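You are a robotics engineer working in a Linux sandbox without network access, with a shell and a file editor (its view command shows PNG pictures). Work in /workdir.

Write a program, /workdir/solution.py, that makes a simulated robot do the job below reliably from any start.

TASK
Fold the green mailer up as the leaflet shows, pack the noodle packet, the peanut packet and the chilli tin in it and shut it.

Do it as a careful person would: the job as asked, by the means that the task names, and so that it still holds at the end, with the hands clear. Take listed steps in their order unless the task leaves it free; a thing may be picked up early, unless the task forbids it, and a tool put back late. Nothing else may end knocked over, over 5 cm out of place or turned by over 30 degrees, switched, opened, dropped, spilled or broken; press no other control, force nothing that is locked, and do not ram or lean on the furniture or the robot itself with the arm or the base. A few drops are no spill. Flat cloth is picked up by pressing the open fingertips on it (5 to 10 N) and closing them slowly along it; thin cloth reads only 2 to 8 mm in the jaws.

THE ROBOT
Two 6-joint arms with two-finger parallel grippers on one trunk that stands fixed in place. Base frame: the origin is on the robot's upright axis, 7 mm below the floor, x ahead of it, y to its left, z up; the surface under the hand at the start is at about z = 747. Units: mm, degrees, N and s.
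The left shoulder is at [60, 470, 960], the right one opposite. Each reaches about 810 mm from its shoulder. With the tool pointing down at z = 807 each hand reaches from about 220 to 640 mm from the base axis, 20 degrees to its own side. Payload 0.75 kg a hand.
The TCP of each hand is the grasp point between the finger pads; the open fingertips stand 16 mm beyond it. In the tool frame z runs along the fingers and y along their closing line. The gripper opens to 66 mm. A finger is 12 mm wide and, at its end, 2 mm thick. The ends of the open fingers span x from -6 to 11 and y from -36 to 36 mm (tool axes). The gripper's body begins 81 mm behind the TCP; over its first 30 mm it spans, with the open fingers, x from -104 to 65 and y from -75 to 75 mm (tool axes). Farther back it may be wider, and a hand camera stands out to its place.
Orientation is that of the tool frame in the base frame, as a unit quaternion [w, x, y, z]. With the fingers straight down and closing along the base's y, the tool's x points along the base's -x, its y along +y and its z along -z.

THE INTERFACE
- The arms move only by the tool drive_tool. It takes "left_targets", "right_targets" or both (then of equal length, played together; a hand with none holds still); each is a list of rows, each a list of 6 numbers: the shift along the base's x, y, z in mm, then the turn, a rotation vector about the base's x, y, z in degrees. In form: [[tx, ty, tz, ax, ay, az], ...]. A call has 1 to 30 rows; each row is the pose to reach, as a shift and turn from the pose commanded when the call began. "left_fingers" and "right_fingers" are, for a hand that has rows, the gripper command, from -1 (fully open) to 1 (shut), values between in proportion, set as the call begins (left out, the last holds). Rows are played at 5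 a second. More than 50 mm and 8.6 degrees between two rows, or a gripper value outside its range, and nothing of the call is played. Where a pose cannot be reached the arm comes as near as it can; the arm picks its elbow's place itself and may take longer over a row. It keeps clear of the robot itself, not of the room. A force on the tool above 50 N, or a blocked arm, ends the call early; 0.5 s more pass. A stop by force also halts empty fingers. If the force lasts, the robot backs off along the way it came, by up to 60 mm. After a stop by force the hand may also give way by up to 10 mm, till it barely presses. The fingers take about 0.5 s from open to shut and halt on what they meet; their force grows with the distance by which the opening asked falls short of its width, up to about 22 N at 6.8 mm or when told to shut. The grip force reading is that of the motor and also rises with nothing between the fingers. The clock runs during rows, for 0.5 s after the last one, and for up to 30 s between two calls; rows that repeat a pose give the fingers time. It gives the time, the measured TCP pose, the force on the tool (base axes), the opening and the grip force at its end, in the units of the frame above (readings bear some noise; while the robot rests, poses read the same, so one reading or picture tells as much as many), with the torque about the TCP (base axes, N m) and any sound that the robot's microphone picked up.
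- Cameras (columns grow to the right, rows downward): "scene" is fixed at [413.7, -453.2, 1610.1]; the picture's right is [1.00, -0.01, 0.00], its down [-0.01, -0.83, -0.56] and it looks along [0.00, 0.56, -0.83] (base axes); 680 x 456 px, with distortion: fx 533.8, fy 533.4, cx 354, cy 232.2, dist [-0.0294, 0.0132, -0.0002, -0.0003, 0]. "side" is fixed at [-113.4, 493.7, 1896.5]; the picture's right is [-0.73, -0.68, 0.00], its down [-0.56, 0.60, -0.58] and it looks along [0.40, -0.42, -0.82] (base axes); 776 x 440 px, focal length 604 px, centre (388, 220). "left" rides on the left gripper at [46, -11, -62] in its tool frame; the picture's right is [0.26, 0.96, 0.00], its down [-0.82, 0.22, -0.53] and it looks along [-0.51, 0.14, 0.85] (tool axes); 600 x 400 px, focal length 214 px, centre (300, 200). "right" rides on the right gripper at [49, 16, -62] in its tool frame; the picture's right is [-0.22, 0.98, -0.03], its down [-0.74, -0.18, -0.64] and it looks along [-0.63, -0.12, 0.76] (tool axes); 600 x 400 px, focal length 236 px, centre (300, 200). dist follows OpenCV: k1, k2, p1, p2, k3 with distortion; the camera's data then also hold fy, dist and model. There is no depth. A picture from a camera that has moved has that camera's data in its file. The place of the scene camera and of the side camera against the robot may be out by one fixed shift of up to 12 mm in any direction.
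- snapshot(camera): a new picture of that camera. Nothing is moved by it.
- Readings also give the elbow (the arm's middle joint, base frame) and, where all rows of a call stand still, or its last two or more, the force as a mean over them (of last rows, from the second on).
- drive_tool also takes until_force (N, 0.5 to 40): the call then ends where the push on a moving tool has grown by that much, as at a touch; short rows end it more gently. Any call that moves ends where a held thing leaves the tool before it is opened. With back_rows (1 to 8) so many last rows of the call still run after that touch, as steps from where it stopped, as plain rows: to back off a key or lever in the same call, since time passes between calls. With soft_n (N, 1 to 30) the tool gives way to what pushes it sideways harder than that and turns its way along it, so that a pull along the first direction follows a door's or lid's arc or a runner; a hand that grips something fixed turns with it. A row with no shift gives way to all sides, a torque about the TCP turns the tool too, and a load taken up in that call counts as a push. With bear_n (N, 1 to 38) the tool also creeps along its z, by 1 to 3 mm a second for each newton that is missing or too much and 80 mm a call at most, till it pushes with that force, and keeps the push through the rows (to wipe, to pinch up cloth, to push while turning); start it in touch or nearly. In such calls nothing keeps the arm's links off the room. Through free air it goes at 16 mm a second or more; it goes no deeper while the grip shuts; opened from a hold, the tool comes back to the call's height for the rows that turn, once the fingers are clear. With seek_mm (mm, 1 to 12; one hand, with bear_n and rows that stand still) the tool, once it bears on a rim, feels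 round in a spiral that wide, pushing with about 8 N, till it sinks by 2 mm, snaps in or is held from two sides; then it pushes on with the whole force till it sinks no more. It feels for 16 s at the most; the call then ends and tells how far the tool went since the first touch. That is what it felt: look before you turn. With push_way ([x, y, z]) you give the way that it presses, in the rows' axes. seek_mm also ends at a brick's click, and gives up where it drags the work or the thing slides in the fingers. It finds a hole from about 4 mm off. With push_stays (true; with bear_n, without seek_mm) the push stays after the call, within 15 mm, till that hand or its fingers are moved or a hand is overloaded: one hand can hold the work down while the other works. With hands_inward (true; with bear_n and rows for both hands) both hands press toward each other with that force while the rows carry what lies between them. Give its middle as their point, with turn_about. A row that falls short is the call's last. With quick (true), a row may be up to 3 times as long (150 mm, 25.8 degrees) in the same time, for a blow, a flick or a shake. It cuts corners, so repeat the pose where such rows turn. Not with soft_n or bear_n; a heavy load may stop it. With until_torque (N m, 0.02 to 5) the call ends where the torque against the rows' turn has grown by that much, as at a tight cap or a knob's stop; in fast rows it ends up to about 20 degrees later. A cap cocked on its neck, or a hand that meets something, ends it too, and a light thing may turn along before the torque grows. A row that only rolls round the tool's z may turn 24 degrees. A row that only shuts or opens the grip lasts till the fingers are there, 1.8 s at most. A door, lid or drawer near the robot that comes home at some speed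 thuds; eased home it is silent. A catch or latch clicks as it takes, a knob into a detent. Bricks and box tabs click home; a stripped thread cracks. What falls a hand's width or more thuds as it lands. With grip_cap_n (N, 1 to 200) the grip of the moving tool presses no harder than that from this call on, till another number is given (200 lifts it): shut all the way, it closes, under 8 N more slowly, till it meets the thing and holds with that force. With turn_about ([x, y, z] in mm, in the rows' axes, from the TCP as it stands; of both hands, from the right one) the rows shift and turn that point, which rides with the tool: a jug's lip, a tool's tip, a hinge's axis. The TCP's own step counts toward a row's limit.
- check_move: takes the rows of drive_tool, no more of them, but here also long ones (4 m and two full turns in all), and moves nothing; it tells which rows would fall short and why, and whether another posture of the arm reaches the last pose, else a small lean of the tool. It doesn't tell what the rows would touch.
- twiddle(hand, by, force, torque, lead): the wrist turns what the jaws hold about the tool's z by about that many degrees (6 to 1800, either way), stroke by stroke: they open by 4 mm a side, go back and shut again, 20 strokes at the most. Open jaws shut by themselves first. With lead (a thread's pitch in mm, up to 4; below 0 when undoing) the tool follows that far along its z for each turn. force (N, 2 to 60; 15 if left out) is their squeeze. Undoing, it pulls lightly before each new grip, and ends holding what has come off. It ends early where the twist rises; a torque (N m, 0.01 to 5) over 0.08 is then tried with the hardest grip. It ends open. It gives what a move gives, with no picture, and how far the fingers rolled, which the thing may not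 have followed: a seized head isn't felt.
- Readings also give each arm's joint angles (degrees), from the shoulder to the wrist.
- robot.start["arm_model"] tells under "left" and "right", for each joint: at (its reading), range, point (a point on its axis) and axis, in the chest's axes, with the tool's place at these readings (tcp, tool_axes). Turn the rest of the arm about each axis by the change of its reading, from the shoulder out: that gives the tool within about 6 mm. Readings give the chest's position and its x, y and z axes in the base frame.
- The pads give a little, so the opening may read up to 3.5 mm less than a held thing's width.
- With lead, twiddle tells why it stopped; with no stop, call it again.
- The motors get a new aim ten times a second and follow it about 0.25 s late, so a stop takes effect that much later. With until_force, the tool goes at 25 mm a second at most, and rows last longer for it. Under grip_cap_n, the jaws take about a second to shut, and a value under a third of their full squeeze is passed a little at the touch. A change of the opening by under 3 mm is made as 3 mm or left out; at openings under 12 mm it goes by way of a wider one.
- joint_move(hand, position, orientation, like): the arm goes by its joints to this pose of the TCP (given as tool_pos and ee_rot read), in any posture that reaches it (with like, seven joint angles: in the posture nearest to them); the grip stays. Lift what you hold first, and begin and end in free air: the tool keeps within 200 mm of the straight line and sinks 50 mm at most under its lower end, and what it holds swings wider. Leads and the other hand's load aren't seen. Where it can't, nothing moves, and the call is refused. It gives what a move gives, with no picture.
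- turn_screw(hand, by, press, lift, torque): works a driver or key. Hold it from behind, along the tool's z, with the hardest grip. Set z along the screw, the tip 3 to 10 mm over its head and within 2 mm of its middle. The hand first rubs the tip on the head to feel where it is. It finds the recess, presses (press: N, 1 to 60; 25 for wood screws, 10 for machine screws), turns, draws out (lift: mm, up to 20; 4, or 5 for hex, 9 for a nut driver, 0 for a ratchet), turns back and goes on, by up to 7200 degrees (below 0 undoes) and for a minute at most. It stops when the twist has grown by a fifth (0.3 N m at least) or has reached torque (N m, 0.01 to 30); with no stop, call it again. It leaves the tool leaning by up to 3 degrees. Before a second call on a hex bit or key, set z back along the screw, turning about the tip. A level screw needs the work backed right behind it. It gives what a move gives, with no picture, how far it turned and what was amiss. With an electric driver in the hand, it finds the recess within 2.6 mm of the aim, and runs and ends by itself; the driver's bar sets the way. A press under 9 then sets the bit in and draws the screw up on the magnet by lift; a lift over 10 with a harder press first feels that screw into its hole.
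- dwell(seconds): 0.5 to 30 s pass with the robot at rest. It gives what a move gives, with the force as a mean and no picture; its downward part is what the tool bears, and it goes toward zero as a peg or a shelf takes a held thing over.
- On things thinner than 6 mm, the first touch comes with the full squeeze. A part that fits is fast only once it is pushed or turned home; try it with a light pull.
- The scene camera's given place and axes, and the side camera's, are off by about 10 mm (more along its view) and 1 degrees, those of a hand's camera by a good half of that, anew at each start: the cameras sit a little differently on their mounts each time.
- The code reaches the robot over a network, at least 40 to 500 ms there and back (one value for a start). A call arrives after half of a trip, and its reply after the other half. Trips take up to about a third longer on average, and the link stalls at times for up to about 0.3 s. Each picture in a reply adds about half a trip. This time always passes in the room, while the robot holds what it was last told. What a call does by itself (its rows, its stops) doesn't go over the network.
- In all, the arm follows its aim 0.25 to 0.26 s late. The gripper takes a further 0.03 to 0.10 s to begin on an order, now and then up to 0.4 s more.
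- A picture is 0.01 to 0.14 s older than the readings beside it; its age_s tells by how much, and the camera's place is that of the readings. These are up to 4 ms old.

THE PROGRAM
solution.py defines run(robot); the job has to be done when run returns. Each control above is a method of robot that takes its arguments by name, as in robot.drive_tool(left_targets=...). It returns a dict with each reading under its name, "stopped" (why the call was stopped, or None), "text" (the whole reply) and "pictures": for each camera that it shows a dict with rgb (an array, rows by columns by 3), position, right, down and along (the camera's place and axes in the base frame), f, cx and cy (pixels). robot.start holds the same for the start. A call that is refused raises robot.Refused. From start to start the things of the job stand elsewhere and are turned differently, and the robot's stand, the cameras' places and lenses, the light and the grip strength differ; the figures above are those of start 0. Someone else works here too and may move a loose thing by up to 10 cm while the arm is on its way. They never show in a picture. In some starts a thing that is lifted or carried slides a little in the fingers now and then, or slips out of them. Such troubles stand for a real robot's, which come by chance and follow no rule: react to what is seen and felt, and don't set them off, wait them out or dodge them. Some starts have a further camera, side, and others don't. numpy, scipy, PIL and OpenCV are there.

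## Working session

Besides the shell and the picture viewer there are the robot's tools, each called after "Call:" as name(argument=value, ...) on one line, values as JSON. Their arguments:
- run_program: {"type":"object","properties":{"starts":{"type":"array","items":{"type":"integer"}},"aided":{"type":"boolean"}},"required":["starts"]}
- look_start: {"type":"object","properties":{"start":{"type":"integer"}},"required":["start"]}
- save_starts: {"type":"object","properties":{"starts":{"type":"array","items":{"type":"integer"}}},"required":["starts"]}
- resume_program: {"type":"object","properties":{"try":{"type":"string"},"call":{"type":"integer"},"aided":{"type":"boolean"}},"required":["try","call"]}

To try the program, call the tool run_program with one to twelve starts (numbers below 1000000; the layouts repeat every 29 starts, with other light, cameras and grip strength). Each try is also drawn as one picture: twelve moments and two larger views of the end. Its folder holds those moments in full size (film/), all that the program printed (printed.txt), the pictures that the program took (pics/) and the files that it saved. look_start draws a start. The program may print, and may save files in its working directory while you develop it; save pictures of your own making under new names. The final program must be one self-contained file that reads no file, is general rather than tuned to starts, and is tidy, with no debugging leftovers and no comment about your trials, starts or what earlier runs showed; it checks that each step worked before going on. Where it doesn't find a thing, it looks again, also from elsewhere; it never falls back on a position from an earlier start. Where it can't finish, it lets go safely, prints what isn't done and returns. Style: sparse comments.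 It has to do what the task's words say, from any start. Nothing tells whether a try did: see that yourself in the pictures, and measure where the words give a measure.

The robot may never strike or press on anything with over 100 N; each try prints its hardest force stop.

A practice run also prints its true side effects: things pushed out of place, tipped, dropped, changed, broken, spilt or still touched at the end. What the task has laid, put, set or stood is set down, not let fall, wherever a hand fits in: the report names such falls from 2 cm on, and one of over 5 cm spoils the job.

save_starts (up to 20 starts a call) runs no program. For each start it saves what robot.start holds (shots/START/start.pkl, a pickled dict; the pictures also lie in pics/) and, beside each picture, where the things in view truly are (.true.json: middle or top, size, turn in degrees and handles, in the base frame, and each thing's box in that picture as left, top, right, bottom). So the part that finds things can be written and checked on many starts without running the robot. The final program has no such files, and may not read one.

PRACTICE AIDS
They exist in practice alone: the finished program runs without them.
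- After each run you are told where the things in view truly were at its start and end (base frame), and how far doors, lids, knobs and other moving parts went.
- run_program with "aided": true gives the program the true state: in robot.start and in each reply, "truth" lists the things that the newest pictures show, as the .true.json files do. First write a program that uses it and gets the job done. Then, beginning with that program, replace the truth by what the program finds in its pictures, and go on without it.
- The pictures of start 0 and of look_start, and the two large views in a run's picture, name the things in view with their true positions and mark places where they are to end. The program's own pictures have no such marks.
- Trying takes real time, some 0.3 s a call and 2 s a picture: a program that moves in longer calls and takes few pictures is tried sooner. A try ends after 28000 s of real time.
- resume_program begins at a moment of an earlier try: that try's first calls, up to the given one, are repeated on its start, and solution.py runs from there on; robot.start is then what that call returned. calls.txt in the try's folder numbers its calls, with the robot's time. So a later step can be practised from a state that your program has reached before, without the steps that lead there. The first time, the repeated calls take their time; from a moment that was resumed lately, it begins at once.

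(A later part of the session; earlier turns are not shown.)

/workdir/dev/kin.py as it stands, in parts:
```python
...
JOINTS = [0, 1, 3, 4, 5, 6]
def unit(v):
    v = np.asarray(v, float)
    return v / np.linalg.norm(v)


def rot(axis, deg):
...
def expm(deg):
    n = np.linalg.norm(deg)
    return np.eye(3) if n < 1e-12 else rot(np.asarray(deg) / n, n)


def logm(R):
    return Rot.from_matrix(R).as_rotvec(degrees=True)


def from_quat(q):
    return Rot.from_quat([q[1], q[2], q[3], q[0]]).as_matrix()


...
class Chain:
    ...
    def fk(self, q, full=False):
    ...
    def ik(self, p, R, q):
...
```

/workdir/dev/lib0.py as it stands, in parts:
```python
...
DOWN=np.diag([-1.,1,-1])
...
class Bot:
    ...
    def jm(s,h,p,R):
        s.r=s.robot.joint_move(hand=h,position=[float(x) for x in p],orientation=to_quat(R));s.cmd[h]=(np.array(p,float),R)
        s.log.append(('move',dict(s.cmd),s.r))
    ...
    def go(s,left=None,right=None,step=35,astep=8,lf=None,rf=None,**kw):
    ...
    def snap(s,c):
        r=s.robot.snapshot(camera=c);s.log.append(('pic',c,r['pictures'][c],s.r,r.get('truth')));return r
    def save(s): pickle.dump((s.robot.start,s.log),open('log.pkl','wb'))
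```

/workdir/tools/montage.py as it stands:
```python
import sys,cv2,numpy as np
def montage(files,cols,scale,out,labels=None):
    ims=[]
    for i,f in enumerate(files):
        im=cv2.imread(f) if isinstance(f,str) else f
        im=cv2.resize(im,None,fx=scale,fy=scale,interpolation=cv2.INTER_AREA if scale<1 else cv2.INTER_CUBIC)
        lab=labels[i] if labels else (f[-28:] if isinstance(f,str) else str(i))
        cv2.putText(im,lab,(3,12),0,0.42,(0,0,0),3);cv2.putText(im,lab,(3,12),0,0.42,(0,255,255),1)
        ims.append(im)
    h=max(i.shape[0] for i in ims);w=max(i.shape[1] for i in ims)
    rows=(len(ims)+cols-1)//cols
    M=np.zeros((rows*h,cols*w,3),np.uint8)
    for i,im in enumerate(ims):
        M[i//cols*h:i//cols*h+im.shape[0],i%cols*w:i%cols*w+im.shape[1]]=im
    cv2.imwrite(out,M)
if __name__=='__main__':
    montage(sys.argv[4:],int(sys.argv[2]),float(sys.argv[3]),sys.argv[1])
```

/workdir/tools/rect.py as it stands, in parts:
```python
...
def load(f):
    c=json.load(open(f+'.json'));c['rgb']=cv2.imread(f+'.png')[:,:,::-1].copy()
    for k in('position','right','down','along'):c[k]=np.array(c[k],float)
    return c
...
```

```bash
cd /workdir; cat > dev/vis.py <<'E'
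import cv2
import numpy as np
from kin import *

CARD = 3.2
HALF_U, HALF_V, WALL = 56.5, 93.3, 63.0


def _mirror(half):
    return half + [(u, -v) for u, v in half[::-1]]


def _panels():
    """name: (parent, point on the crease, way in which the panel lies from it, outline on the flat blank)"""
    out = {
        "base": (None, (0, 0), (1, 0), _mirror([(-56.5, 93.3), (56.5, 93.3)])),
        "front": ("base", (-56.5, 0), (-1, 0), _mirror([(-56.5, 90), (-119.5, 90), (-119.5, 10), (-112.5, 7), (-109.7, 2)])),
        "back": ("base", (56.5, 0), (1, 0), _mirror([(56.5, 90), (119.5, 90)])),
        "lid": ("back", (119.5, 0), (1, 0), _mirror([(119.5, 82), (228.7, 82)])),
        "tuck": ("lid", (228.7, 0), (1, 0), _mirror([(228.7, 78.5), (266, 78.5), (277, 75), (283.5, 68), (286.5, 58)])),
    }
    ear = [(59.5, 90), (58, 138), (61, 141.5), (101, 141.5), (116, 117), (117, 90)]
    wing = [(122, 82), (124, 93), (132, 107), (146, 122), (168, 137), (204, 137), (223, 82)]
    for s, n in ((1, "L"), (-1, "R")):
        def side(points, k=1):
            return [(k * u, s * v) for u, v in points]
        out["outer" + n] = ("base", (0, s * 93.3), (0, s), side([(-56.5, 93.3), (-56.5, 156.3), (56.5, 156.3), (56.5, 93.3)]))
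        out["top" + n] = ("outer" + n, (0, s * 156.3), (0, s), side([(-53, 156.3), (-53, 163.2), (53, 163.2), (53, 156.3)]))
        out["inner" + n] = ("top" + n, (0, s * 163.2), (0, s), side([(-53, 163.2), (-51, 225), (51, 225), (53, 163.2)]))
        out["fear" + n] = ("front", (0, s * 90), (0, s), side(ear, -1))
        out["bear" + n] = ("back", (0, s * 90), (0, s), side(ear))
        out["wing" + n] = ("lid", (0, s * 82), (0, s), side(wing))
    return out


PANELS = _panels()


def panel_frames(angles):
    frames = {}
    for name, (parent, pivot, way, _) in PANELS.items():
        if parent is None:
            frames[name] = (np.eye(3), np.zeros(3))
            continue
        R0, t0 = frames[parent]
        R = rot((way[1], -way[0], 0), angles.get(name, 0.0))
        p = np.array([*pivot, 0.0])
        frames[name] = (R0 @ R, t0 + R0 @ (p - R @ p))
    return frames


def _edge_samples(gap=5.0):
    rows = []
    for i, (_, _, _, poly) in enumerate(PANELS.values()):
        poly = np.array(poly, float)
        nxt = np.roll(poly, -1, 0)
        turn = np.sign(np.sum(poly[:, 0] * nxt[:, 1] - poly[:, 1] * nxt[:, 0]))
        for e, (a, b) in enumerate(zip(poly, nxt)):
            n = int(np.linalg.norm(b - a) / gap)
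            t = unit(b - a)
            for k in range(n):
                rows.append([i, *(a + (b - a) * (k + 0.5) / n), 0, *t, 0, turn * t[1], -turn * t[0], 0, e])
    rows = np.array(rows)
    return rows[:, 0].astype(int), rows[:, 1:4], rows[:, 4:7], rows[:, 7:10], rows[:, 10].astype(int)


S_PANEL, S_POINT, S_ALONG, S_OUT, S_EDGE = _edge_samples()


class Picture:
    def __init__(self, data):
        self.rgb = np.asarray(data["rgb"], np.uint8)
        self.p = np.array(data["position"], float)
        self.R = Rot.from_matrix(np.array([data["right"], data["down"], data["along"]], float).T).as_matrix()
        self.f = np.array([data["f"], data.get("fy", data["f"])], float)
        self.c = np.array([data["cx"], data["cy"]], float) - 0.5
        self.dist = np.array(data["dist"], float) if data.get("dist") is not None else None
        self.h, self.w = self.rgb.shape[:2]
        self.smooth = cv2.GaussianBlur(self.rgb.astype(np.float32), (0, 0), 0.7)
        lg = np.log(self.smooth + 6)
        chroma = np.dstack([lg[..., 1] - lg[..., 0], lg[..., 1] - lg[..., 2]])
        bright = self.smooth.min(2)
        grey = (bright > 0.6 * np.percentile(bright, 95)) & (self.smooth.max(2) < 250) & (np.abs(chroma).max(2) < 0.33)
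        self.cast = np.median(chroma[grey], 0) if grey.sum() > 500 else np.zeros(2)
        self.chroma = (chroma - self.cast).astype(np.float32)
        self.green = np.minimum(self.chroma[..., 0], self.chroma[..., 1] * 1.3)

    def pixels(self, local):
        xy = local[..., :2] / np.maximum(local[..., 2:], 5.0)
        if self.dist is not None:
            k1, k2, p1, p2, k3 = self.dist
            x, y = xy[..., 0], xy[..., 1]
            r2 = np.minimum(x * x + y * y, 2.0)
            k = 1 + r2 * (k1 + r2 * (k2 + r2 * k3))
            xy = np.stack([x * k + 2 * p1 * x * y + p2 * (r2 + 2 * x * x), y * k + p1 * (r2 + 2 * y * y) + 2 * p2 * x * y], -1)
        return xy * self.f + self.c


def sample(image, px):
    px = px.astype(np.float32)
    return cv2.remap(image, px[..., 0], px[..., 1], cv2.INTER_LINEAR, borderMode=cv2.BORDER_REPLICATE)


def silhouette(pic, R, t, angles):
    """R, t take the mailer's frame to the camera's."""
    frames = list(panel_frames(angles).values())
    Rs = np.array([R @ f[0] for f in frames])
    ts = np.array([R @ f[1] + t for f in frames])
    mask = np.zeros((pic.h, pic.w), np.uint8)
    for Rp, tp, (_, _, _, poly) in zip(Rs, ts, PANELS.values()):
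        px = pic.pixels(np.c_[poly, np.zeros(len(poly))] @ Rp.T + tp)
        cv2.fillPoly(mask, [np.round(np.clip(px, -8000, 8000) * 8).astype(np.int32)], 1, shift=3)
    Rk = Rs[S_PANEL]
    P = np.einsum("nij,nj->ni", Rk, S_POINT) + ts[S_PANEL]
    px = pic.pixels(P)
    along = pic.pixels(P + np.einsum("nij,nj->ni", Rk, S_ALONG)) - px
    n = np.c_[along[:, 1], -along[:, 0]] / (np.linalg.norm(along, axis=1, keepdims=True) + 1e-9)
    n *= np.sign(np.sum(n * (pic.pixels(P + np.einsum("nij,nj->ni", Rk, S_OUT)) - px), 1, keepdims=True))
    face = np.sign(np.sum(n * (pic.pixels(P + Rk[:, :, 2]) - px), 1)) * CARD / 2
    px = pic.pixels(P + Rk[:, :, 2] * face[:, None])
    ok = (P[:, 2] > 25) & (px > 3).all(1) & (px < [pic.w - 4, pic.h - 4]).all(1)
    scale = pic.f[0] / np.maximum(P[:, 2:], 25)
    for d in (np.full_like(scale, 2.0), np.maximum(4.5, 5 * scale)):
        ok &= sample(mask, (px + n * d)[None])[0] == 0
    idx = np.flatnonzero(ok)
    return idx, face[idx], px[idx], n[idx], mask


def find_edges(pic, px, n, reach):
    """The distance along each normal to the nearest place where green ends (nan if none)."""
    s = np.arange(-reach - 4, reach + 4.1, 0.5)
    line = px[:, None] + n[:, None] * s[None, :, None]
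    green = sample(pic.green, line)
    colour = sample(pic.smooth, line)
    step = np.zeros(green.shape)
    step[:, 1:-1] = (colour[:, 2:] - colour[:, :-2]) @ np.array([0.4, 0.3, 0.3])
    inside, outside = np.roll(green, 6, 1), np.roll(green, -6, 1)
    red_in, red_out = np.roll(colour[..., 0], 6, 1), np.roll(colour[..., 0], -6, 1)
    good = (inside > 0.15) & (outside < 0.5 * inside) & (red_out > 1.25 * red_in)
    good &= (step >= np.roll(step, 1, 1)) & (step > np.roll(step, -1, 1)) & (step > 0.12 * (red_out - red_in))
    good[:, :8] = good[:, -8:] = False
    k = np.argmin(np.where(good, np.abs(s), 1e9), 1).clip(1, len(s) - 2)
    i = np.arange(len(px))
    a, b, c = step[i, k - 1], step[i, k], step[i, k + 1]
    return np.where(good[i, k], s[k] + 0.25 * (a - c) / np.minimum(a - 2 * b + c, -1e-6), np.nan)
E
cat > tools/calib1.py <<'E'
import sys;sys.path.insert(0,'/workdir/dev');sys.path.insert(0,'/workdir/tools')
from vis import *
import pickle
from montage import montage
def truthpose(tr):
    m=[t for t in tr if t['name']=='green mailer'][0]
    return rot((0,0,1),m['yaw']+90),np.array(m['centre'])
def fitcam(pic,Rm,tm,x0=np.zeros(6),sched=(40,30,20,12,8,5,3,3)):
    x=x0.copy()
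    def T(x):
        Rc=expm(x[3:])@pic.R;return Rc.T@Rm,Rc.T@(tm-pic.p-x[:3])
    for reach in sched:
        R,t=T(x);idx,face,px,n,_=silhouette(pic,R,t,{})
        if len(idx)<10:return x,0,9,None
        d=find_edges(pic,px,n,reach);ok=~np.isnan(d)
        if ok.sum()<10:return x,0,9,None
        idx,face,px,n,d=idx[ok],face[ok],px[ok],n[ok],d[ok]
        P=S_POINT[idx]+face[:,None]*[0,0,1]
        J=np.array([np.sum((pic.pixels(P@T(x+e)[0].T+T(x+e)[1])-px)*n,1)/.01 for e in np.eye(6)*.01]).T
        dx=np.zeros(6);pr=1/np.array([10,10,10,4,4,4])**2
        for _ in range(4):
            sg=reach/5;w=1/(1+((d-J@dx)/sg)**2)/sg**2/4
            H=J.T@(J*w[:,None])+np.diag(pr)
            dx=np.linalg.solve(H,J.T@(w*d)-pr*x)
        x+=dx
    r=d-J@dx
    return x,(np.abs(r)<1).sum(),np.median(np.abs(r)),(idx,face,px+n*d[:,None],n,r,H)
if __name__=='__main__':
  out=[]
  for run in sys.argv[1:]:
    st,log=pickle.load(open(run+'/log.pkl','rb'));Rm,tm=truthpose(st['truth']);ims=[]
    for i,l in enumerate(log):
        if l[0]!='pic':continue
        pic=Picture(l[2]);x,n,med,ex=fitcam(pic,Rm,tm)
        if ex is None: continue
        out.append(dict(run=run,cam=l[1],x=x,n=n,med=med,ex=ex,r=l[3],pic={k:v for k,v in l[2].items()},cmd=log[i-1][1],Rm=Rm,tm=tm,st={k:v for k,v in st.items() if k!='pictures'}))
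        im=pic.rgb[:,:,::-1].copy();Rc=expm(x[3:])@pic.R
        _,_,px,_,_=silhouette(pic,Rc.T@Rm,Rc.T@(tm-pic.p-x[:3]),{})
        for p in px:cv2.circle(im,tuple(np.round(p).astype(int)),2,(0,0,255),-1)
        ims.append(im)
        if run==sys.argv[1] and len(ims)%2:print(l[1],x.round(1),n,round(med,2))
    montage(ims[2:50:2],6,0.45,'view/a.png')
  pickle.dump(out,open('view/cal.pkl','wb'))
E
python3 tools/calib1.py runs/004_start0 runs/004_start12
```

```text
scene [-12.1  -3.3   6.5  -0.6   0.1   0.2] 262 0.29
right [-4.7  4.8 -3.6 -2.9 -2.   2.1] 113 0.34
right [-1.7  8.2 -5.4 -2.9 -0.5  3.2] 200 0.21
right [ 2.3  1.5 -6.8 -2.8 -0.7  2.9] 84 0.28
right [ 0.8  3.8 -4.6 -2.4 -1.7  2.9] 172 0.22
right [ 1.9  3.9 -5.4 -2.2 -1.3  3. ] 100 0.41
right [-2.4  2.8 -3.7 -2.4 -2.2  1.8] 128 0.26
right [ 2.2  4.  -4.7 -2.4 -2.2  2.2] 144 0.21
right [-3.4  6.3 -4.8 -0.9 -0.9  4.7] 130 0.21
right [-2.9  3.8 -1.6 -3.3 -0.8  2.4] 186 0.27
right [-3.7  7.2 -6.2 -1.5 -0.9  4. ] 176 0.22
right [-1.8  6.4 -5.9 -2.6 -1.7  2.7] 156 0.32
right [-8.7  2.3 -1.6 -3.1 -0.9  2.2] 91 0.14
right [-0.8  6.  -7.9 -2.  -0.2  3.9] 85 0.3
left [-6.3 16.7  8.7 -5.5  3.4  6.2] 253 0.25
left [-2.2 12.  13.6 -4.7  3.3  5.5] 250 0.21
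left [-7.5 18.4  0.2 -4.1  4.2  7.1] 182 0.15
left [ 3.3 17.3 15.9 -4.4  4.8  5.4] 113 0.18
left [ 1.   9.4 14.2 -3.5  4.2  7.2] 197 0.14
left [-5.   8.5  5.7 -4.4  3.9  5.7] 184 0.36
left [ 9.5 27.3 13.6 -4.8  4.   7.3] 278 0.22
left [-5.8 12.5  1.8 -4.6  4.7  5.2] 150 0.28
left [12.4  6.1 19.3 -2.8  3.8  8.3] 106 0.36
left [ 6.9 12.6 16.3 -4.5  3.8  7.1] 214 0.18
left [10.7 13.4 17.7 -3.5  3.4  8. ] 173 0.21
left [ 7.5  7.1 19.2 -3.6  4.3  4.6] 204 0.33
left [ 1.8 11.  17.3 -4.4  3.7  6.6] 199 0.22
```

View /workdir/view/a.png

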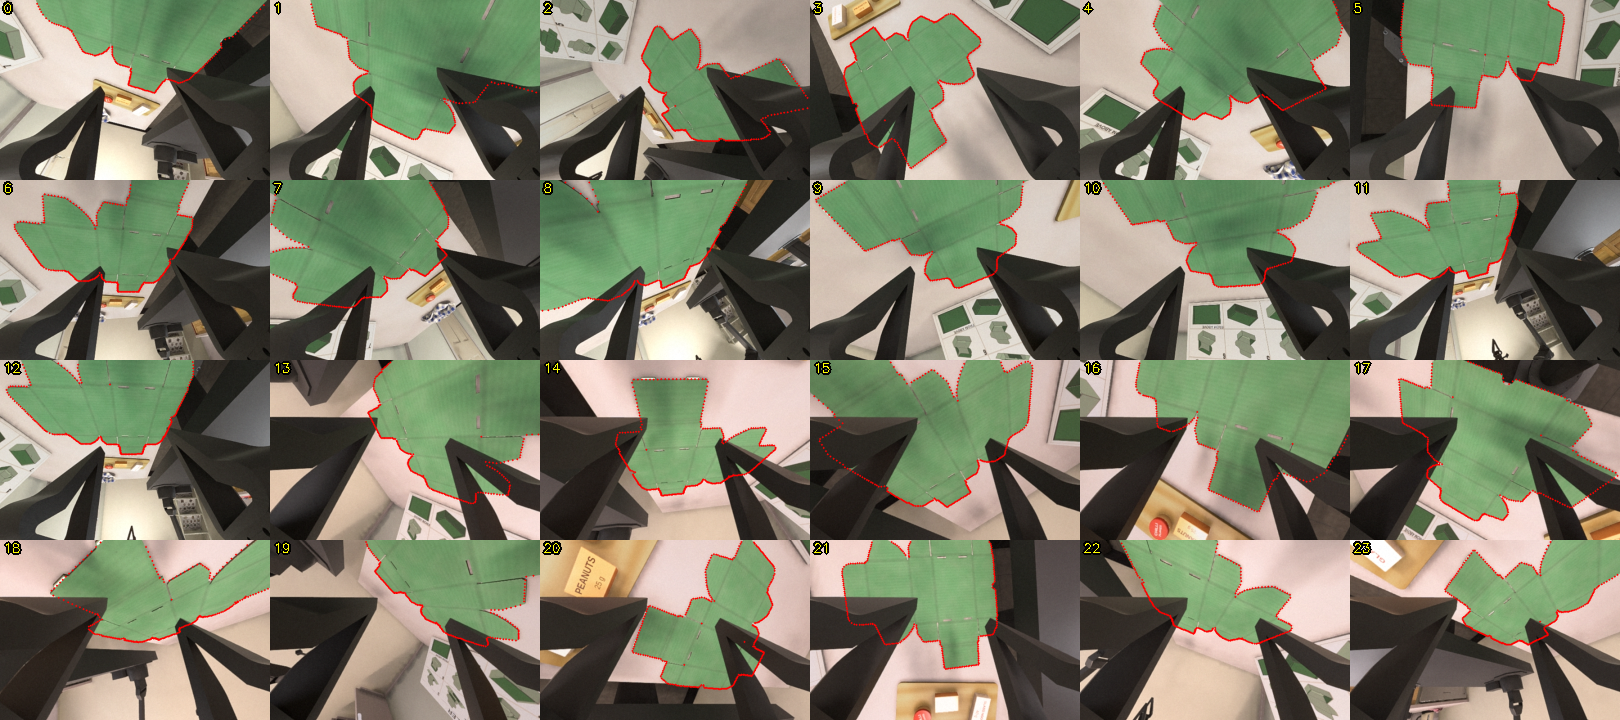

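```bash
cd /workdir; cat > tools/calib2.py <<'E'
import sys;sys.path.insert(0,'/workdir/dev');sys.path.insert(0,'/workdir/tools')
from vis import *
import pickle
from scipy.optimize import least_squares
np.set_printoptions(precision=2,suppress=True,linewidth=170)
D=pickle.load(open('view/cal.pkl','rb'))
def grav(ch,q):
    p,R,P,A=ch.fk(q,True)
    ms=[(1,0.79,(P[1]+P[2])/2*0.6+P[2]*0.4),(2,0.32,P[2]*.5+P[3]*.5),(3,0.41,(P[3]+P[4])/2),(4,0.115,P[4]*.55+P[5]*.45),(5,0.85,p+R@[-15,0,-100])]
    return np.array([sum(np.cross(c-P[j],[0,0,-9.81e-3*m])@A[j] for k,m,c in ms if k>=j) for j in range(6)])
for run in sorted({d['run'] for d in D}):
  for h in('right','left'):
    S=[d for d in D if d['run']==run and d['cam']==h]
    ch=Chain(S[0]['st'],h);prev=None
    for d in S:
        d['q']=np.array(d['r'][h+'_joint angles'])[JOINTS];p=np.array(d['r'][h+'_tool_pos']);R=from_quat(d['r'][h+'_ee_rot'])
        d['fkerr']=ch.fk(d['q'])[0]-p
        d['p'],d['R']=p,R;pic=d['pic'];d['cp']=pic['position'];d['cR']=Rot.from_matrix(np.array([pic['right'],pic['down'],pic['along']]).T).as_matrix()
        d['g']=grav(ch,d['q']);d['dir']=np.sign(d['q']-prev) if prev is not None else np.zeros(6);prev=d['q']
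        d['qc']=ch.ik(*d['cmd'][h],d['q'])[0]
    print(run,h,'fk err',np.abs([d['fkerr'] for d in S]).max(0),'track err mean',np.mean([d['q']-d['qc'] for d in S],0),'sd',np.std([d['q']-d['qc'] for d in S],0),'pos',np.std([d['p']-d['cmd'][h][0] for d in S],0))
    S=[d for d in S if d['n']>100]
    for name,use in(('off',[1,1,0,0,0,0]),('off+grav',[1,1,1,0,0,0]),('off+grav+sign',[1,1,1,1,0,0]),('off+grav+dir',[1,1,1,0,1,0]),('off+grav+gain',[1,1,1,0,0,1]),('all',[1]*6)):
        def res(x,raw=False):
            a=x[:36].reshape(6,6)*np.array(use)[:,None];o=[]
            for d in S:
                p0,R0=ch.fk(d['q']);p1,R1=ch.fk(d['q']+a[0]+a[2]*d['g']+a[3]*np.tanh(d['g']/0.05)+a[4]*d['dir']+a[5]*(d['q']-ch.at)/100)
                cp=p1+R1@(R0.T@(d['cp']-p0)+a[1,:3]);cR=R1@expm(a[1,3:])@R0.T@d['cR']
                Q=rot((0,0,1),x[39]);cp=Q@(cp-d['tm'])+d['tm']+x[36:39];cR=Q@cR
                e=np.r_[cp-d['cp'],logm(cR@d['cR'].T)]-d['x']
                o.append(e if raw else e/[1,1,1,.3,.3,.3])
            return np.array(o) if raw else np.r_[np.ravel(o),x[:36]/10,x[36:]/0.3]
        s=least_squares(res,np.zeros(40));a=s.x[:36].reshape(6,6)
        print(' ',name,'rms',res(s.x,1).std(0),*([a[i] for i in range(6) if use[i]] if name in('all','off+grav') else []))
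E
python3 tools/calib2.py
```

```text
runs/004_start0 right fk err [0.63 0.58 0.78] track err mean [-0.03  1.02  0.47 -0.06 -0.01 -0.08] sd [0.21 0.55 0.4  0.27 0.19 0.43] pos [1.48 2.26 4.43]
  off rms [0.7  1.54 0.75 0.17 0.13 0.16]
  off+grav rms [0.61 1.53 0.74 0.17 0.14 0.16] [ 1.21  0.58 -1.14 -3.39  0.7   1.33] [-2.22  2.14  3.73 -0.15  0.04 -1.23] [ 0.   -0.01  0.16 -0.38 -0.12 -1.57]
  off+grav+sign rms [0.6  1.51 0.75 0.17 0.14 0.15]
  off+grav+dir rms [0.62 1.47 0.75 0.18 0.14 0.15]
  off+grav+gain rms [0.63 1.41 0.8  0.17 0.12 0.15]
  all rms [0.61 1.32 0.82 0.2  0.13 0.14] [ 1.13  0.85 -0.6  -3.38  0.14  1.03] [-1.99  2.57  1.87 -0.15  0.11 -1.02] [ 0.   -0.13  0.25 -0.57 -0.41 -2.11] [ 0.    0.85 -0.6  -0.03 -0.02 -0.08] [-0.05 -0.02  0.01 -0.02  0.07  0.09] [-0.51  0.54 -0.51  0.1  -0.57  0.02]
runs/004_start0 left fk err [0.63 0.47 0.57] track err mean [-0.05  1.18  0.6  -0.11  0.07 -0.  ] sd [0.25 0.67 0.46 0.29 0.24 0.39] pos [2.08 2.04 5.08]
  off rms [1.18 0.97 0.68 0.18 0.16 0.16]
  off+grav rms [1.15 0.97 0.7  0.18 0.18 0.18] [-1.93 -0.96  0.48  5.59 -0.76  0.99] [ -1.72   0.53 -11.68  -0.11   0.06  -1.38] [ 0.    0.01  0.15 -0.11 -0.37 -2.12]
  off+grav+sign rms [1.16 0.97 0.7  0.18 0.17 0.18]
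  off+grav+dir rms [1.12 0.96 0.69 0.17 0.17 0.2 ]
  off+grav+gain rms [0.92 0.95 0.65 0.16 0.18 0.23]
  all rms [0.92 0.95 0.64 0.16 0.18 0.22] [-2.06  0.23  0.25  5.56 -0.9   0.81] [ -1.92   0.4  -10.26  -0.12   0.04  -1.62] [ 0.   -0.25  0.23 -0.01 -0.26 -3.81] [-0.    0.23  0.25  0.02 -0.07 -0.  ] [-0.    0.01  0.02 -0.01  0.03 -0.02] [ 1.08  2.1  -0.41  0.24 -0.43  0.13]
runs/004_start12 right fk err [0.39 0.56 0.51] track err mean [-0.    0.91  0.58 -0.15 -0.    0.09] sd [0.31 0.54 0.47 0.24 0.26 0.34] pos [1.51 2.63 3.64]
  off rms [1.41 1.39 0.98 0.26 0.19 0.18]
  off+grav rms [1.34 1.43 0.75 0.24 0.23 0.18] [-1.44 -1.4   0.15  4.25 -1.58  0.72] [ 6.07  2.68 -3.5   0.19  0.15 -0.96] [-0.    0.05  0.32 -0.17 -0.03 -1.48]
  off+grav+sign rms [1.32 1.43 0.75 0.24 0.22 0.19]
  off+grav+dir rms [1.34 1.28 0.73 0.23 0.23 0.21]
  off+grav+gain rms [0.88 1.15 0.89 0.22 0.2  0.28]
  all rms [0.93 1.06 0.86 0.22 0.19 0.28] [-1.24 -0.52  0.41  4.23 -1.87  0.74] [ 5.59  2.07 -2.04  0.25  0.15 -0.85] [-0.   -0.05  0.29  0.25 -0.55  0.84] [ 0.   -0.52  0.41 -0.08 -0.14 -0.22] [ 0.05  0.01  0.02  0.04 -0.03  0.07] [ 1.6   0.82 -0.55 -0.04 -0.78  0.04]
runs/004_start12 left fk err [0.69 0.56 0.66] track err mean [ 0.02  1.27  0.63 -0.07  0.05  0.05] sd [0.34 0.59 0.46 0.38 0.22 0.42] pos [2.58 2.9  3.9 ]
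  off rms [0.74 0.59 0.86 0.16 0.14 0.18]
  off+grav rms [0.77 0.56 0.84 0.16 0.16 0.17] [-0.16 -0.32  0.15  0.94 -0.48  3.71] [-5.98  0.61 -1.66  0.73  0.09  2.19] [ 0.    0.02  0.   -0.13 -0.39 -3.2 ]
  off+grav+sign rms [0.76 0.54 0.84 0.16 0.16 0.17]
  off+grav+dir rms [0.79 0.57 0.81 0.15 0.15 0.17]
  off+grav+gain rms [0.73 0.61 0.78 0.16 0.16 0.17]
  all rms [0.69 0.58 0.73 0.16 0.16 0.17] [-0.28  0.43 -0.12  0.96 -0.67  3.21] [-6.1   0.28 -0.77  0.73  0.15  1.69] [ 0.   -0.19  0.16 -0.27 -1.17 -4.79] [-0.    0.43 -0.12 -0.01  0.12  0.06] [-0.04  0.02 -0.02  0.05 -0.03 -0.04] [ 0.9   1.78 -0.11 -0.14 -0.46  0.03]
```

```bash
cd /workdir; cat > solution.py <<'E'
import sys; sys.path.insert(0,'/workdir/dev')
from lib0 import *
def run(robot):
    b=Bot(robot)
    a=np.radians(45)
    z=np.array([0,np.cos(a),-np.sin(a)]);x=np.array([0,-np.sin(a),-np.cos(a)])
    R=np.c_[x,np.cross(z,x),z]
    b.jm('right',[400,-130,890],R)
    for w in (66,0):
        for ang in (-90,-135,-180,-45,0,45,90):
            b.jm('left',[400,60,850],rot(Z,ang)@DOWN)
            b.go(left=[b.cmd['left']]*3,lf=w)
            b.snap('right')
    b.go(left=[([400,160,950],DOWN)])
    for w in (0,10,20,40,66):
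        b.go(left=[b.cmd['left']]*3,lf=w,right=[b.cmd['right']]*3,rf=w)
        print(w,b.r['left_width'],b.r['right_width'],b.r['left_grip_force'])
        b.snap('right');b.snap('left')
    b.save()
E
```

```text
(no output)
```

Call:
run_program(starts=[0], aided=true)

```text
start 0: the program ran to its end; ended at 55 s after 59 calls; force stops 0; side effects: none; picture: runs/005_start0/film.png
truly, at the start (base frame, mm): green mailer middle [368.0, -96.0, 749.0], turned -99.0 degrees; noodle packet middle [299.0, 245.0, 764.0], turned 94.0 degrees; green mailer inside top [372.0, -96.0, 750.0], turned -99.0 degrees; peanut packet middle [365.0, 238.0, 764.0], turned 97.0 degrees; chilli tin middle [504.0, 223.0, 764.0], turned 102.0 degrees; small goods board middle [394.0, 239.0, 751.0], turned -87.0 degrees; green mailer front wall middle [282.0, -81.0, 749.0], turned to 0.0 degrees (shut 90.0, open 0.0); green mailer left front ear middle [302.0, 32.0, 749.0], turned to -0.0 degrees (shut 90.0, open 0.0); green mailer left inner wall middle [400.0, 96.0, 749.0], turned to 0.0 degrees (shut 90.0, open 0.0); green mailer left outer wall middle [389.0, 28.0, 749.0], turned to -0.0 degrees (shut 90.0, open 0.0); green mailer left wall top middle [394.0, 62.0, 749.0], turned to 0.0 degrees (shut 90.0, open 0.0); green mailer right front ear middle [264.0, -195.0, 749.0], turned to -0.0 degrees (shut 90.0, open 0.0); green mailer right outer wall middle [348.0, -219.0, 749.0], turned to -0.0 degrees (shut 90.0, open 0.0); green mailer back wall middle [455.0, -110.0, 749.0], turned to -0.0 degrees (shut 90.0, open 0.0); green mailer left back ear middle [472.0, 3.0, 749.0], turned to 0.0 degrees (shut 90.0, open 0.0); green mailer right wall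 top middle [342.0, -253.0, 749.0], turned to 0.0 degrees (shut 90.0, open 0.0)
truly, at the end (base frame, mm): green mailer middle [368.0, -96.0, 749.0], turned -99.0 degrees; noodle packet middle [299.0, 245.0, 764.0], turned 94.0 degrees; green mailer inside top [372.0, -96.0, 750.0], turned -99.0 degrees; peanut packet middle [365.0, 238.0, 764.0], turned 97.0 degrees; chilli tin middle [504.0, 223.0, 764.0], turned 102.0 degrees; green mailer back wall middle [455.0, -110.0, 749.0], turned to -0.0 degrees (shut 90.0, open 0.0); green mailer right outer wall middle [348.0, -219.0, 749.0], turned to -0.0 degrees (shut 90.0, open 0.0); green mailer right back ear middle [435.0, -223.0, 749.0], turned to 0.0 degrees (shut 90.0, open 0.0); green mailer front wall middle [282.0, -81.0, 749.0], turned to 0.0 degrees (shut 90.0, open 0.0); green mailer right wall top middle [342.0, -253.0, 749.0], turned to 0.0 degrees (shut 90.0, open 0.0); green mailer right front ear middle [264.0, -195.0, 749.0], turned to -0.0 degrees (shut 90.0, open 0.0); green mailer lid middle [540.0, -124.0, 749.0], turned to -0.0 degrees (shut 90.0, open 0.0); green mailer left outer wall middle [389.0, 28.0, 749.0], turned to -0.0 degrees (shut 90.0, open 0.0); green mailer left back ear middle [472.0, 3.0, 749.0], turned to 0.0 degrees (shut 90.0, open 0.0); green mailer left inner wall middle [400.0, 96.0, 749.0], turned to 0.0 degrees (shut 90.0, open 0.0); small goods board middle [394.0, 239.0, 751.0], turned -87.0 degrees
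truly, parts that move: green mailer front wall turns from 90 (shut) to 0 (open) degrees: 0 at the start, 0 to 0 on the way, 0 at the end; green mailer left front ear turns from 90 (shut) to 0 (open) degrees: -0 at the start, -0 to -0 on the way, -0 at the end; green mailer left inner wall turns from 90 (shut) to 0 (open) degrees: 0 at the start, 0 to 0 on the way, 0 at the end; green mailer left outer wall turns from 90 (shut) to 0 (open) degrees: -0 at the start, -0 to -0 on the way, -0 at the end; green mailer left wall top turns from 90 (shut) to 0 (open) degrees: 0 at the start, 0 to 0 on the way, 0 at the end; green mailer right front ear turns from 90 (shut) to 0 (open) degrees: -0 at the start, -0 to -0 on the way, -0 at the end; green mailer right outer wall turns from 90 (shut) to 0 (open) degrees: -0 at the start, -0 to -0 on the way, -0 at the end; green mailer back wall turns from 90 (shut) to 0 (open) degrees: -0 at the start, -0 to -0 on the way, -0 at the end
0 0.0 0.0 16.3
10 9.9 9.9 0.0
20 20.0 20.0 0.0
40 40.0 40.0 0.1
66 66.0 66.0 0.1
```

```bash
cd /workdir; f=($(ls runs/005_start0/pics/*_right.png)); python3 tools/montage.py view/a.png 3 0.95 ${f[1]} ${f[3]} ${f[5]} ${f[7]} ${f[8]} ${f[9]} ${f[10]} ${f[13]} ${f[14]}
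```

```text
(no output)
```

View /workdir/view/a.png

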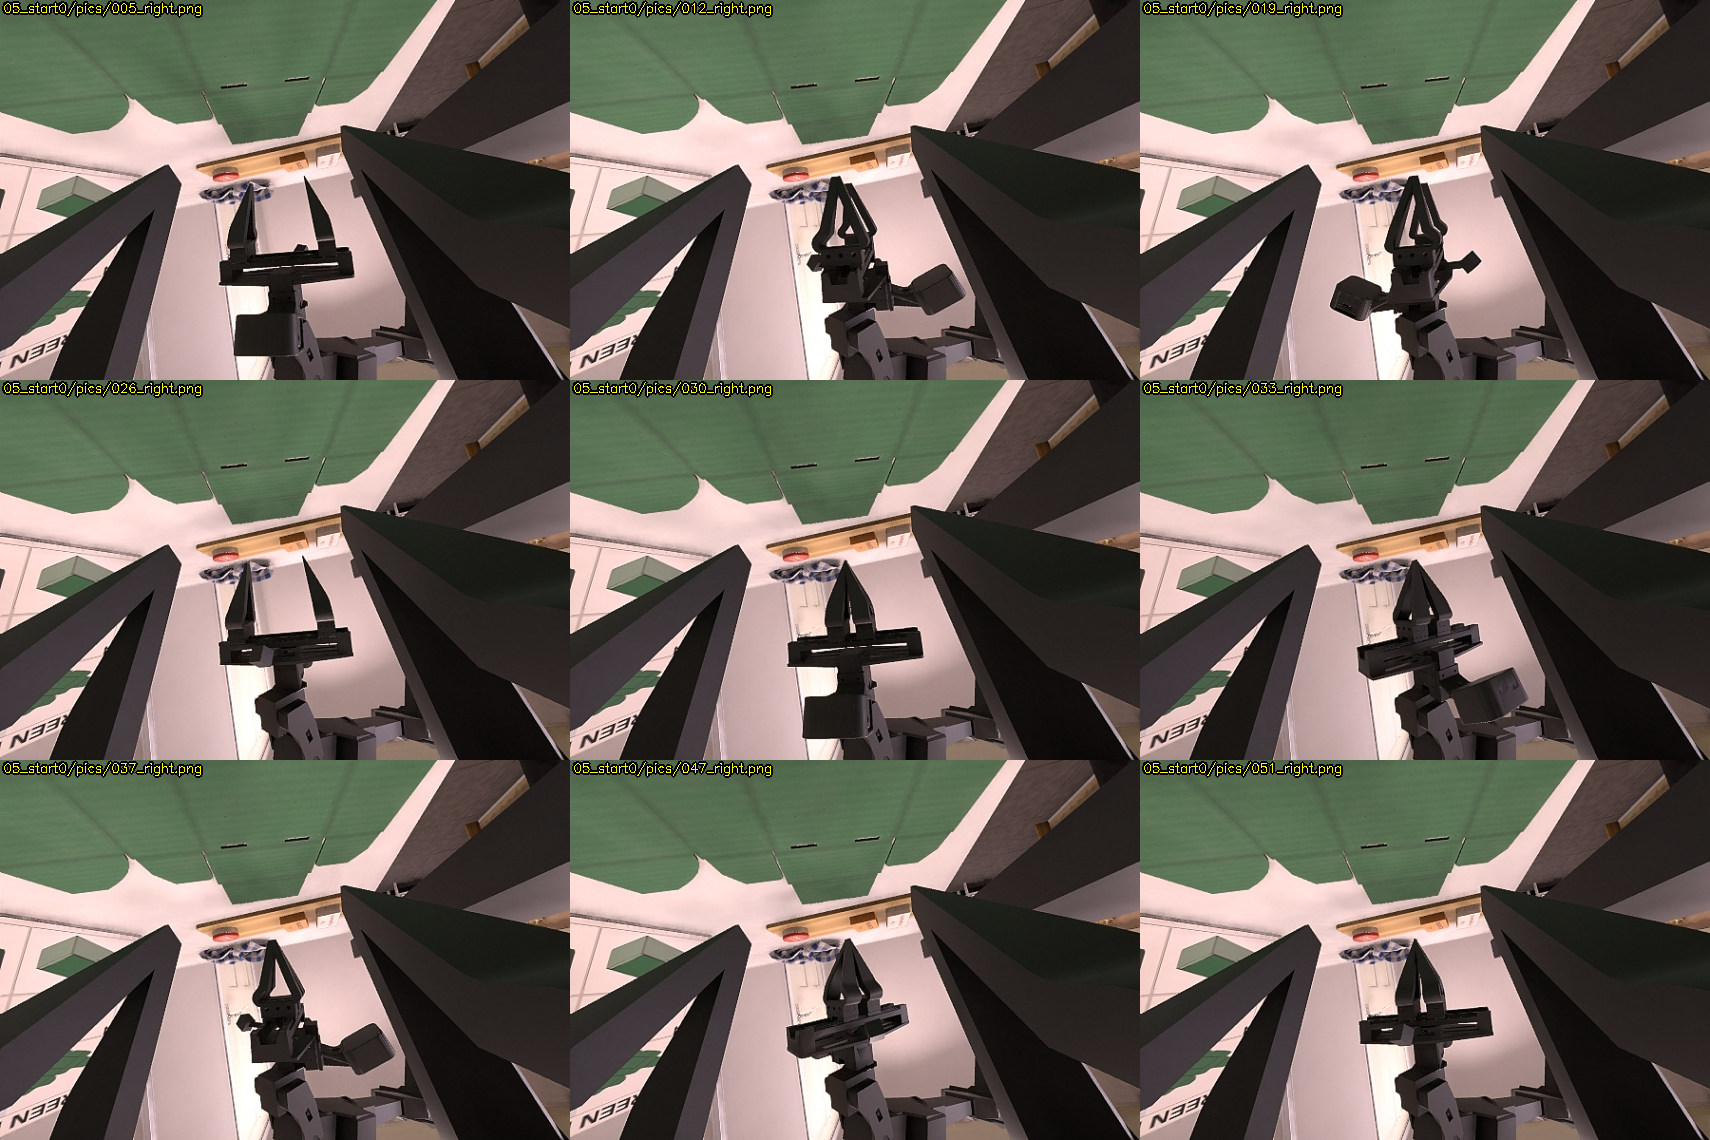

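```bash
cd /workdir; cat > tools/bundle0.py <<'E'
import sys;sys.path.insert(0,'/workdir/dev');sys.path.insert(0,'/workdir/tools')
from vis import *
import pickle
from scipy.optimize import least_squares
np.set_printoptions(precision=2,suppress=True,linewidth=170)
D=pickle.load(open('view/cal.pkl','rb'))
OFF={'left':4,'right':16,'scene':28,'side':34}
def campose(x,cam,pic,r,ch):
    o=OFF[cam]
    if cam in('scene','side'): return pic.p+x[o:o+3],expm(x[o+3:o+6])@pic.R
    p,R=toolpose(x,cam,r,ch);p0=np.array(r[cam+'_tool_pos']);R0=from_quat(r[cam+'_ee_rot'])
    return p+R@(R0.T@(pic.p-p0)+x[o+6:o+9]),R@expm(x[o+9:o+12])@R0.T@pic.R
def toolpose(x,h,r,ch):
    o=OFF[h];q=np.array(r[h+'_joint angles'])[JOINTS];p=np.array(r[h+'_tool_pos']);R=from_quat(r[h+'_ee_rot'])
    p0,R0=ch[h].fk(q);p1,R1=ch[h].fk(q+x[o:o+6]);return p+p1-p0,R1@R0.T@R
if __name__=='__main__':
  allr=[]
  for run in sorted({d['run'] for d in D}):
    S=[d for d in D if d['run']==run and d['n']>80];ch={h:Chain(S[0]['st'],h) for h in('left','right')}
    for d in S:d['P']=Picture(d['pic'])
    pri=np.r_[[100]*4,([2,2,2,4,2,4]+[5]*3+[.6]*3)*2,([10]*3+[1]*3)*2]
    def res(x):
        o=[]
        for d in S:
            idx,face,px,n,_,_=d['ex'];cp,cR=campose(x,d['cam'],d['P'],d['r'],ch)
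            P=(S_POINT[idx]+face[:,None]*[0,0,1])@(rot((0,0,1),x[3])@d['Rm']).T+d['tm']+x[:3]
            L=(P-cp)@cR;d['res']=np.sum((d['P'].pixels(L)-px)*n,1);o.append(d['res'])
            d['sens']=np.sum((d['P'].pixels(L+S_OUT[idx]@d['Rm'].T@cR)-d['P'].pixels(L))*n,1)
        return np.r_[np.concatenate(o),x/pri*0.5]
    s=least_squares(res,np.zeros(40),loss='soft_l1',f_scale=3,max_nfev=12);s=least_squares(res,s.x,loss='cauchy',f_scale=.7,max_nfev=12)
    res(s.x);print(run,np.median(np.abs(s.fun)),s.x[:4],*[f'\n {k} {s.x[o:o+(12 if o<28 else 6)]}' for k,o in OFF.items()])
    print(np.array([np.median(np.abs(d['res'])) for d in S]))
    np.save(run+'/cal.npy',s.x)
    allr+=[(d['ex'][0],d['res'],d['sens']) for d in S]
  idx,r,se=[np.concatenate(a) for a in zip(*allr)];names=list(PANELS)
  for i,nm in enumerate(names):
    o=[]
    for e in np.unique(S_EDGE[S_PANEL==i]):
        ks=np.flatnonzero((S_PANEL==i)&(S_EDGE==e));vals=[]
        for kk in np.array_split(ks,min(len(ks),2)):
            m=np.isin(idx,kk)&(se>.6)
            if m.sum()>8:vals.append(round(-np.median(r[m]/se[m]),1))
        if vals:o.append(f'{e}:'+'/'.join(map(str,vals)))
    print(nm,*o)
E
python3 tools/bundle0.py
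cat > tools/grip.py <<'E'
from bundle0 import *
x=np.load('runs/004_start0/cal.npy');st,log=pickle.load(open('runs/005_start0/log.pkl','rb'));ch={h:Chain(st,h) for h in('left','right')}
P=[l for l in log if l[0]=='pic']
ims=[];S=4
for k,ax,d in((0,1,0),(9,0,0),(11,0,0)):
    l=P[k];pic=Picture(l[2]);cp,cR=campose(x,'right',pic,l[3],ch);p,R=toolpose(x,'left',l[3],ch)
    lo,hi=(-90,90) if ax==1 else (-130,80)
    A,Zz=np.meshgrid(np.arange(lo,hi,1/S),np.arange(-170,25,1/S));L=np.zeros(A.shape+(3,));L[...,ax]=A;L[...,2]=Zz
    print((cp-p)@R)
    px=pic.pixels((L@R.T+p-cp)@cR).astype(np.float32);im=cv2.remap((255*(pic.rgb[:,:,::-1]/255.)**.55).astype(np.uint8),px[...,0],px[...,1],cv2.INTER_CUBIC)
    for a in range(lo,hi,10):
        for z in range(-170,25,10):cv2.circle(im,((a-lo)*S,(z+170)*S),1 if a%50 or z%50 else 3,(0,0,255),-1)
    ims.append(im)
cv2.imwrite('view/a.png',np.hstack(ims[:2]))
E
python3 tools/grip.py
```

```text
runs/004_start0 0.37454850028773673 [ 1.31 -3.25 -0.13 -0.53] 
 left [ -1.83  -0.37   0.29   5.53  -0.55   2.16  -1.95   1.11 -11.77  -0.13   0.13  -0.37] 
 right [ 0.66  0.43 -0.44 -3.25  0.81  0.31 -2.68  3.09  3.73 -0.18  0.03 -0.34] 
 scene [-17.87  -7.65   5.86  -0.51  -0.09  -0.41] 
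 side [-0.9  -2.2   3.1   0.44  0.23  0.46]
[0.27 0.17 0.57 0.68 0.28 0.49 0.48 0.45 0.4  0.39 0.53 0.29 0.71 0.42 0.51 0.57 0.45 0.25 0.35 0.49 0.52 0.33 0.45 0.26 0.49 0.76 0.54 0.34 0.45 0.31 0.28 0.3  0.25
 0.45 0.25 0.2  0.61 0.44 0.48 0.38 0.42 0.32 0.25 0.44 0.33 0.49 0.33 0.33 0.39 0.39 0.47 0.43 0.39]
runs/004_start12 0.39598038588122614 [ 4.95  1.74 -0.75  0.24] 
 left [-0.58  0.04 -0.12  0.9  -0.36 23.44 -2.29 14.58 -1.4   0.73  0.23 21.82] 
 right [-1.66 -0.27  0.22  4.22 -1.18 -0.16  5.41  3.18 -2.46  0.27  0.24 -0.34] 
 scene [ 1.4  15.51  0.08 -0.42 -0.5   0.28] 
 side [ 1.57 29.29  8.09  0.18  0.24  0.06]
[0.23 0.14 0.63 0.43 0.34 0.6  0.47 0.59 0.66 0.33 0.55 0.8  0.65 0.41 0.34 0.87 0.49 0.48 0.29 0.53 0.49 0.5  0.48 0.71 0.47 0.32 0.28 0.43 0.51 0.29 0.44 0.46 0.6
 0.47 0.36 0.52 0.46 0.19 0.33 0.25 0.48 0.4  0.36 0.36 0.26 0.44 0.37 0.23 0.25 0.54 0.28 0.39]
base
front 0:0.8 1:0.1/0.0 2:-1.5 3:-1.2 5:-1.0 6:-1.6 7:-0.0/-0.3
back 0:0.8 2:0.6
lid 0:0.9/0.9 1:1.4/1.1 2:1.0
tuck 0:-1.1/-1.0 1:-0.9/-1.0 2:-0.7 3:-0.4/-0.3 4:-0.2/-0.2 5:-0.6/-0.5 6:-0.8 7:-1.0/-1.2 8:-1.1/-1.1
outerL 0:1.6 1:0.5/1.0 2:1.4
topL 0:0.9 2:0.6
innerL 0:0.7/0.3 1:-0.5/-0.5 2:-0.2/0.3
fearL 2:0.5/0.7 3:0.8/0.3 4:0.1/0.5
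bearL 2:0.7/0.9 3:0.6/0.1 4:-0.1/0.3
wingL 0:-0.2 1:-0.1/-0.4 2:-0.4/-0.9 3:-1.0/-1.1 4:-1.0/-1.0 5:-0.3/-0.0
outerR 0:1.4 1:0.6/1.0 2:1.3
topR 0:0.5 2:0.6
innerR 0:0.4/-0.1 1:-0.3/-0.4 2:-0.2/0.3
fearR 2:0.7/0.8 3:0.7 4:-0.0/0.1
bearR 2:0.8/1.0 3:0.4/0.1 4:-0.1/0.2
wingR 0:0.1 1:-0.0/-0.3 2:-0.2/-0.6 3:-0.9/-0.9 4:-0.9/-0.8 5:-0.5/-0.3
[-265.9   -53.1   -24.54]
[-54.3  263.56 -23.79]
[  50.46 -265.25  -24.67]
```

View /workdir/view/a.png

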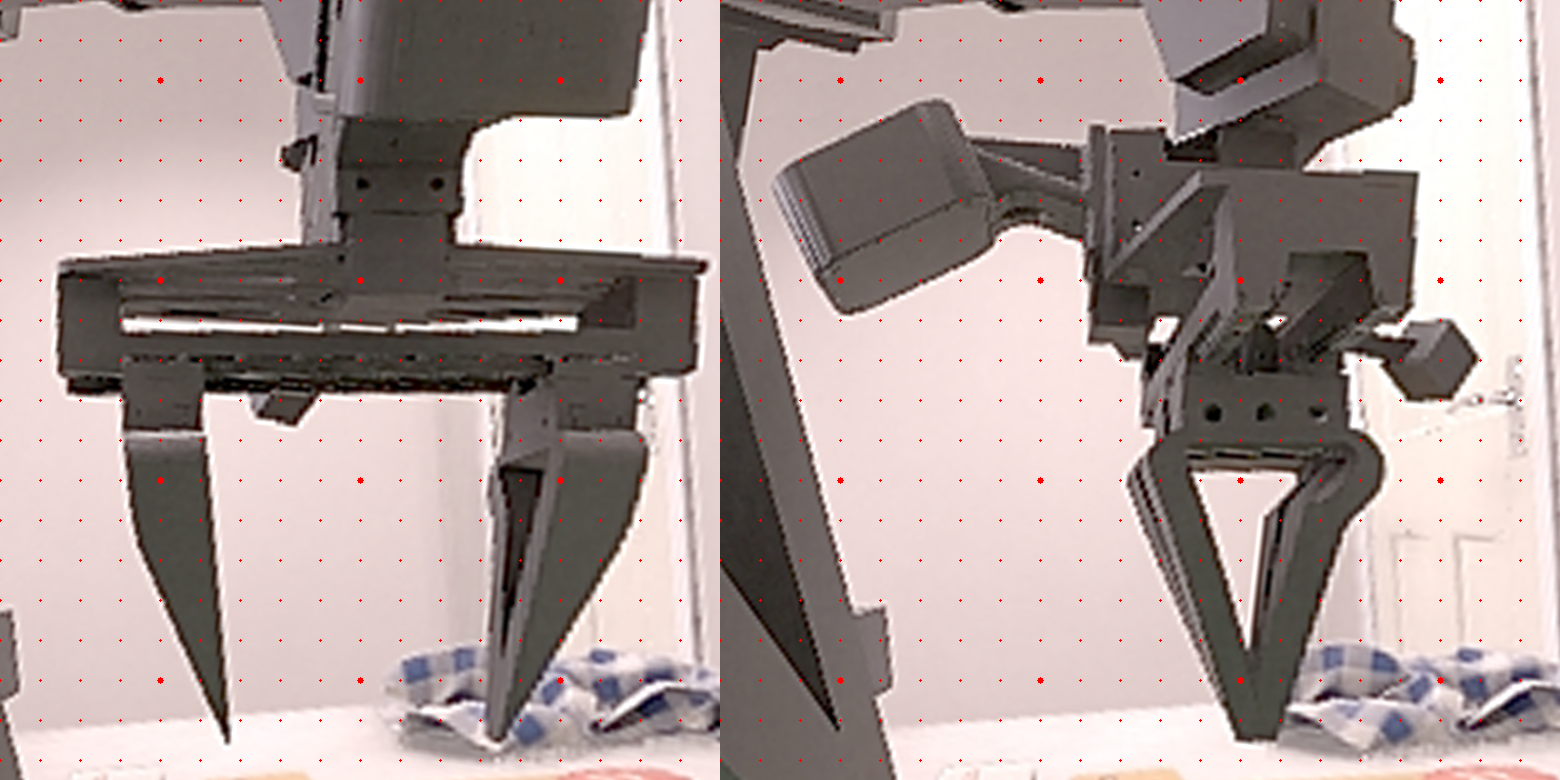

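```bash
cd /workdir; cat > tools/sag.py <<'E'
import sys;sys.path.insert(0,'/workdir/dev')
from kin import *
import pickle
np.set_printoptions(precision=3,suppress=True,linewidth=170)
def lev(ch,q):
    p,R,P,A=ch.fk(q,True)
    ms=[(1,P[2]),(2,P[4]),(5,p+R@[-15,0,-100])]
    g=np.array([0,0,-1e-3])
    return np.array([[np.cross(P[2]-P[1],g)@A[j]*(j==1),np.cross(P[4]-P[2],g)@A[j]*(j in(1,2)),np.cross(p-P[4],g)@A[j],np.cross(R[:,0]*100,g)@A[j]] for j in range(6)])
for run in ('runs/004_start0','runs/004_start12'):
  st,log=pickle.load(open(run+'/log.pkl','rb'))
  for h in('left','right'):
    ch=Chain(st,h);rows=[];prev=ch.at
    for i,l in enumerate(log):
        if l[0]=='pic' and l[1]==h:
            q=np.array(l[3][h+'_joint angles'])[JOINTS];p,R=log[i-1][1][h]
            pf,Rf=ch.fk(q)
            qc=ch.ik(p+pf-l[3][h+'_tool_pos'],R,q)[0]
            rows.append((q-qc,lev(ch,q),np.sign(qc-prev),np.abs(qc-prev)));prev=qc
    E,L,Dn,M=[np.array(a)[1:] for a in zip(*rows)]
    print(run,h)
    for j in range(6):
        m=M[:,j]>4
        A=np.c_[L[m,j],Dn[m,j]];c=np.linalg.lstsq(A,E[m,j],rcond=1e-4)[0];print('  ',j,c,(E[m,j]-A@c).std().round(3))
E
python3 tools/sag.py
```

```text
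runs/004_start0 left
   0 [ 0.     0.     0.     0.    -0.227] 0.081
   1 [ 4.617  0.749  0.754  0.41  -0.726] 0.106
   2 [ 0.     1.394  1.831  0.158 -0.427] 0.211
   3 [ 0.     0.     2.689  0.326 -0.115] 0.172
   4 [ 0.     0.     2.485  0.076 -0.096] 0.196
   5 [ 0.    -0.     0.001 -1.415 -0.314] 0.224
runs/004_start0 right
   0 [ 0.     0.     0.     0.    -0.203] 0.054
   1 [ 3.908  1.079  1.817 -0.133 -0.588] 0.083
   2 [ 0.     1.917  0.7   -0.194 -0.329] 0.114
   3 [ 0.     0.     3.055 -0.204 -0.057] 0.216
   4 [ 0.     0.     0.724  0.534 -0.066] 0.152
   5 [ 0.     0.    -0.    -0.991 -0.376] 0.247
runs/004_start12 left
   0 [ 0.     0.     0.     0.    -0.332] 0.073
   1 [ 2.821  2.134  0.104  0.482 -0.708] 0.118
   2 [ 0.     2.055  0.609 -0.429 -0.417] 0.17
   3 [ 0.     0.     1.885  0.406 -0.228] 0.304
   4 [ 0.    -0.     1.844  0.804 -0.021] 0.2
   5 [ 0.     0.     0.002 -1.913 -0.332] 0.275
runs/004_start12 right
   0 [ 0.     0.     0.     0.    -0.301] 0.089
   1 [ 3.004  1.721  1.356  0.144 -0.64 ] 0.115
   2 [ 0.     1.783  0.737  0.07  -0.438] 0.261
   3 [ 0.     0.     3.018  0.297 -0.134] 0.178
   4 [ 0.    -0.     1.995  0.781 -0.124] 0.208
   5 [ 0.     0.     0.005 -3.524 -0.292] 0.159
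```

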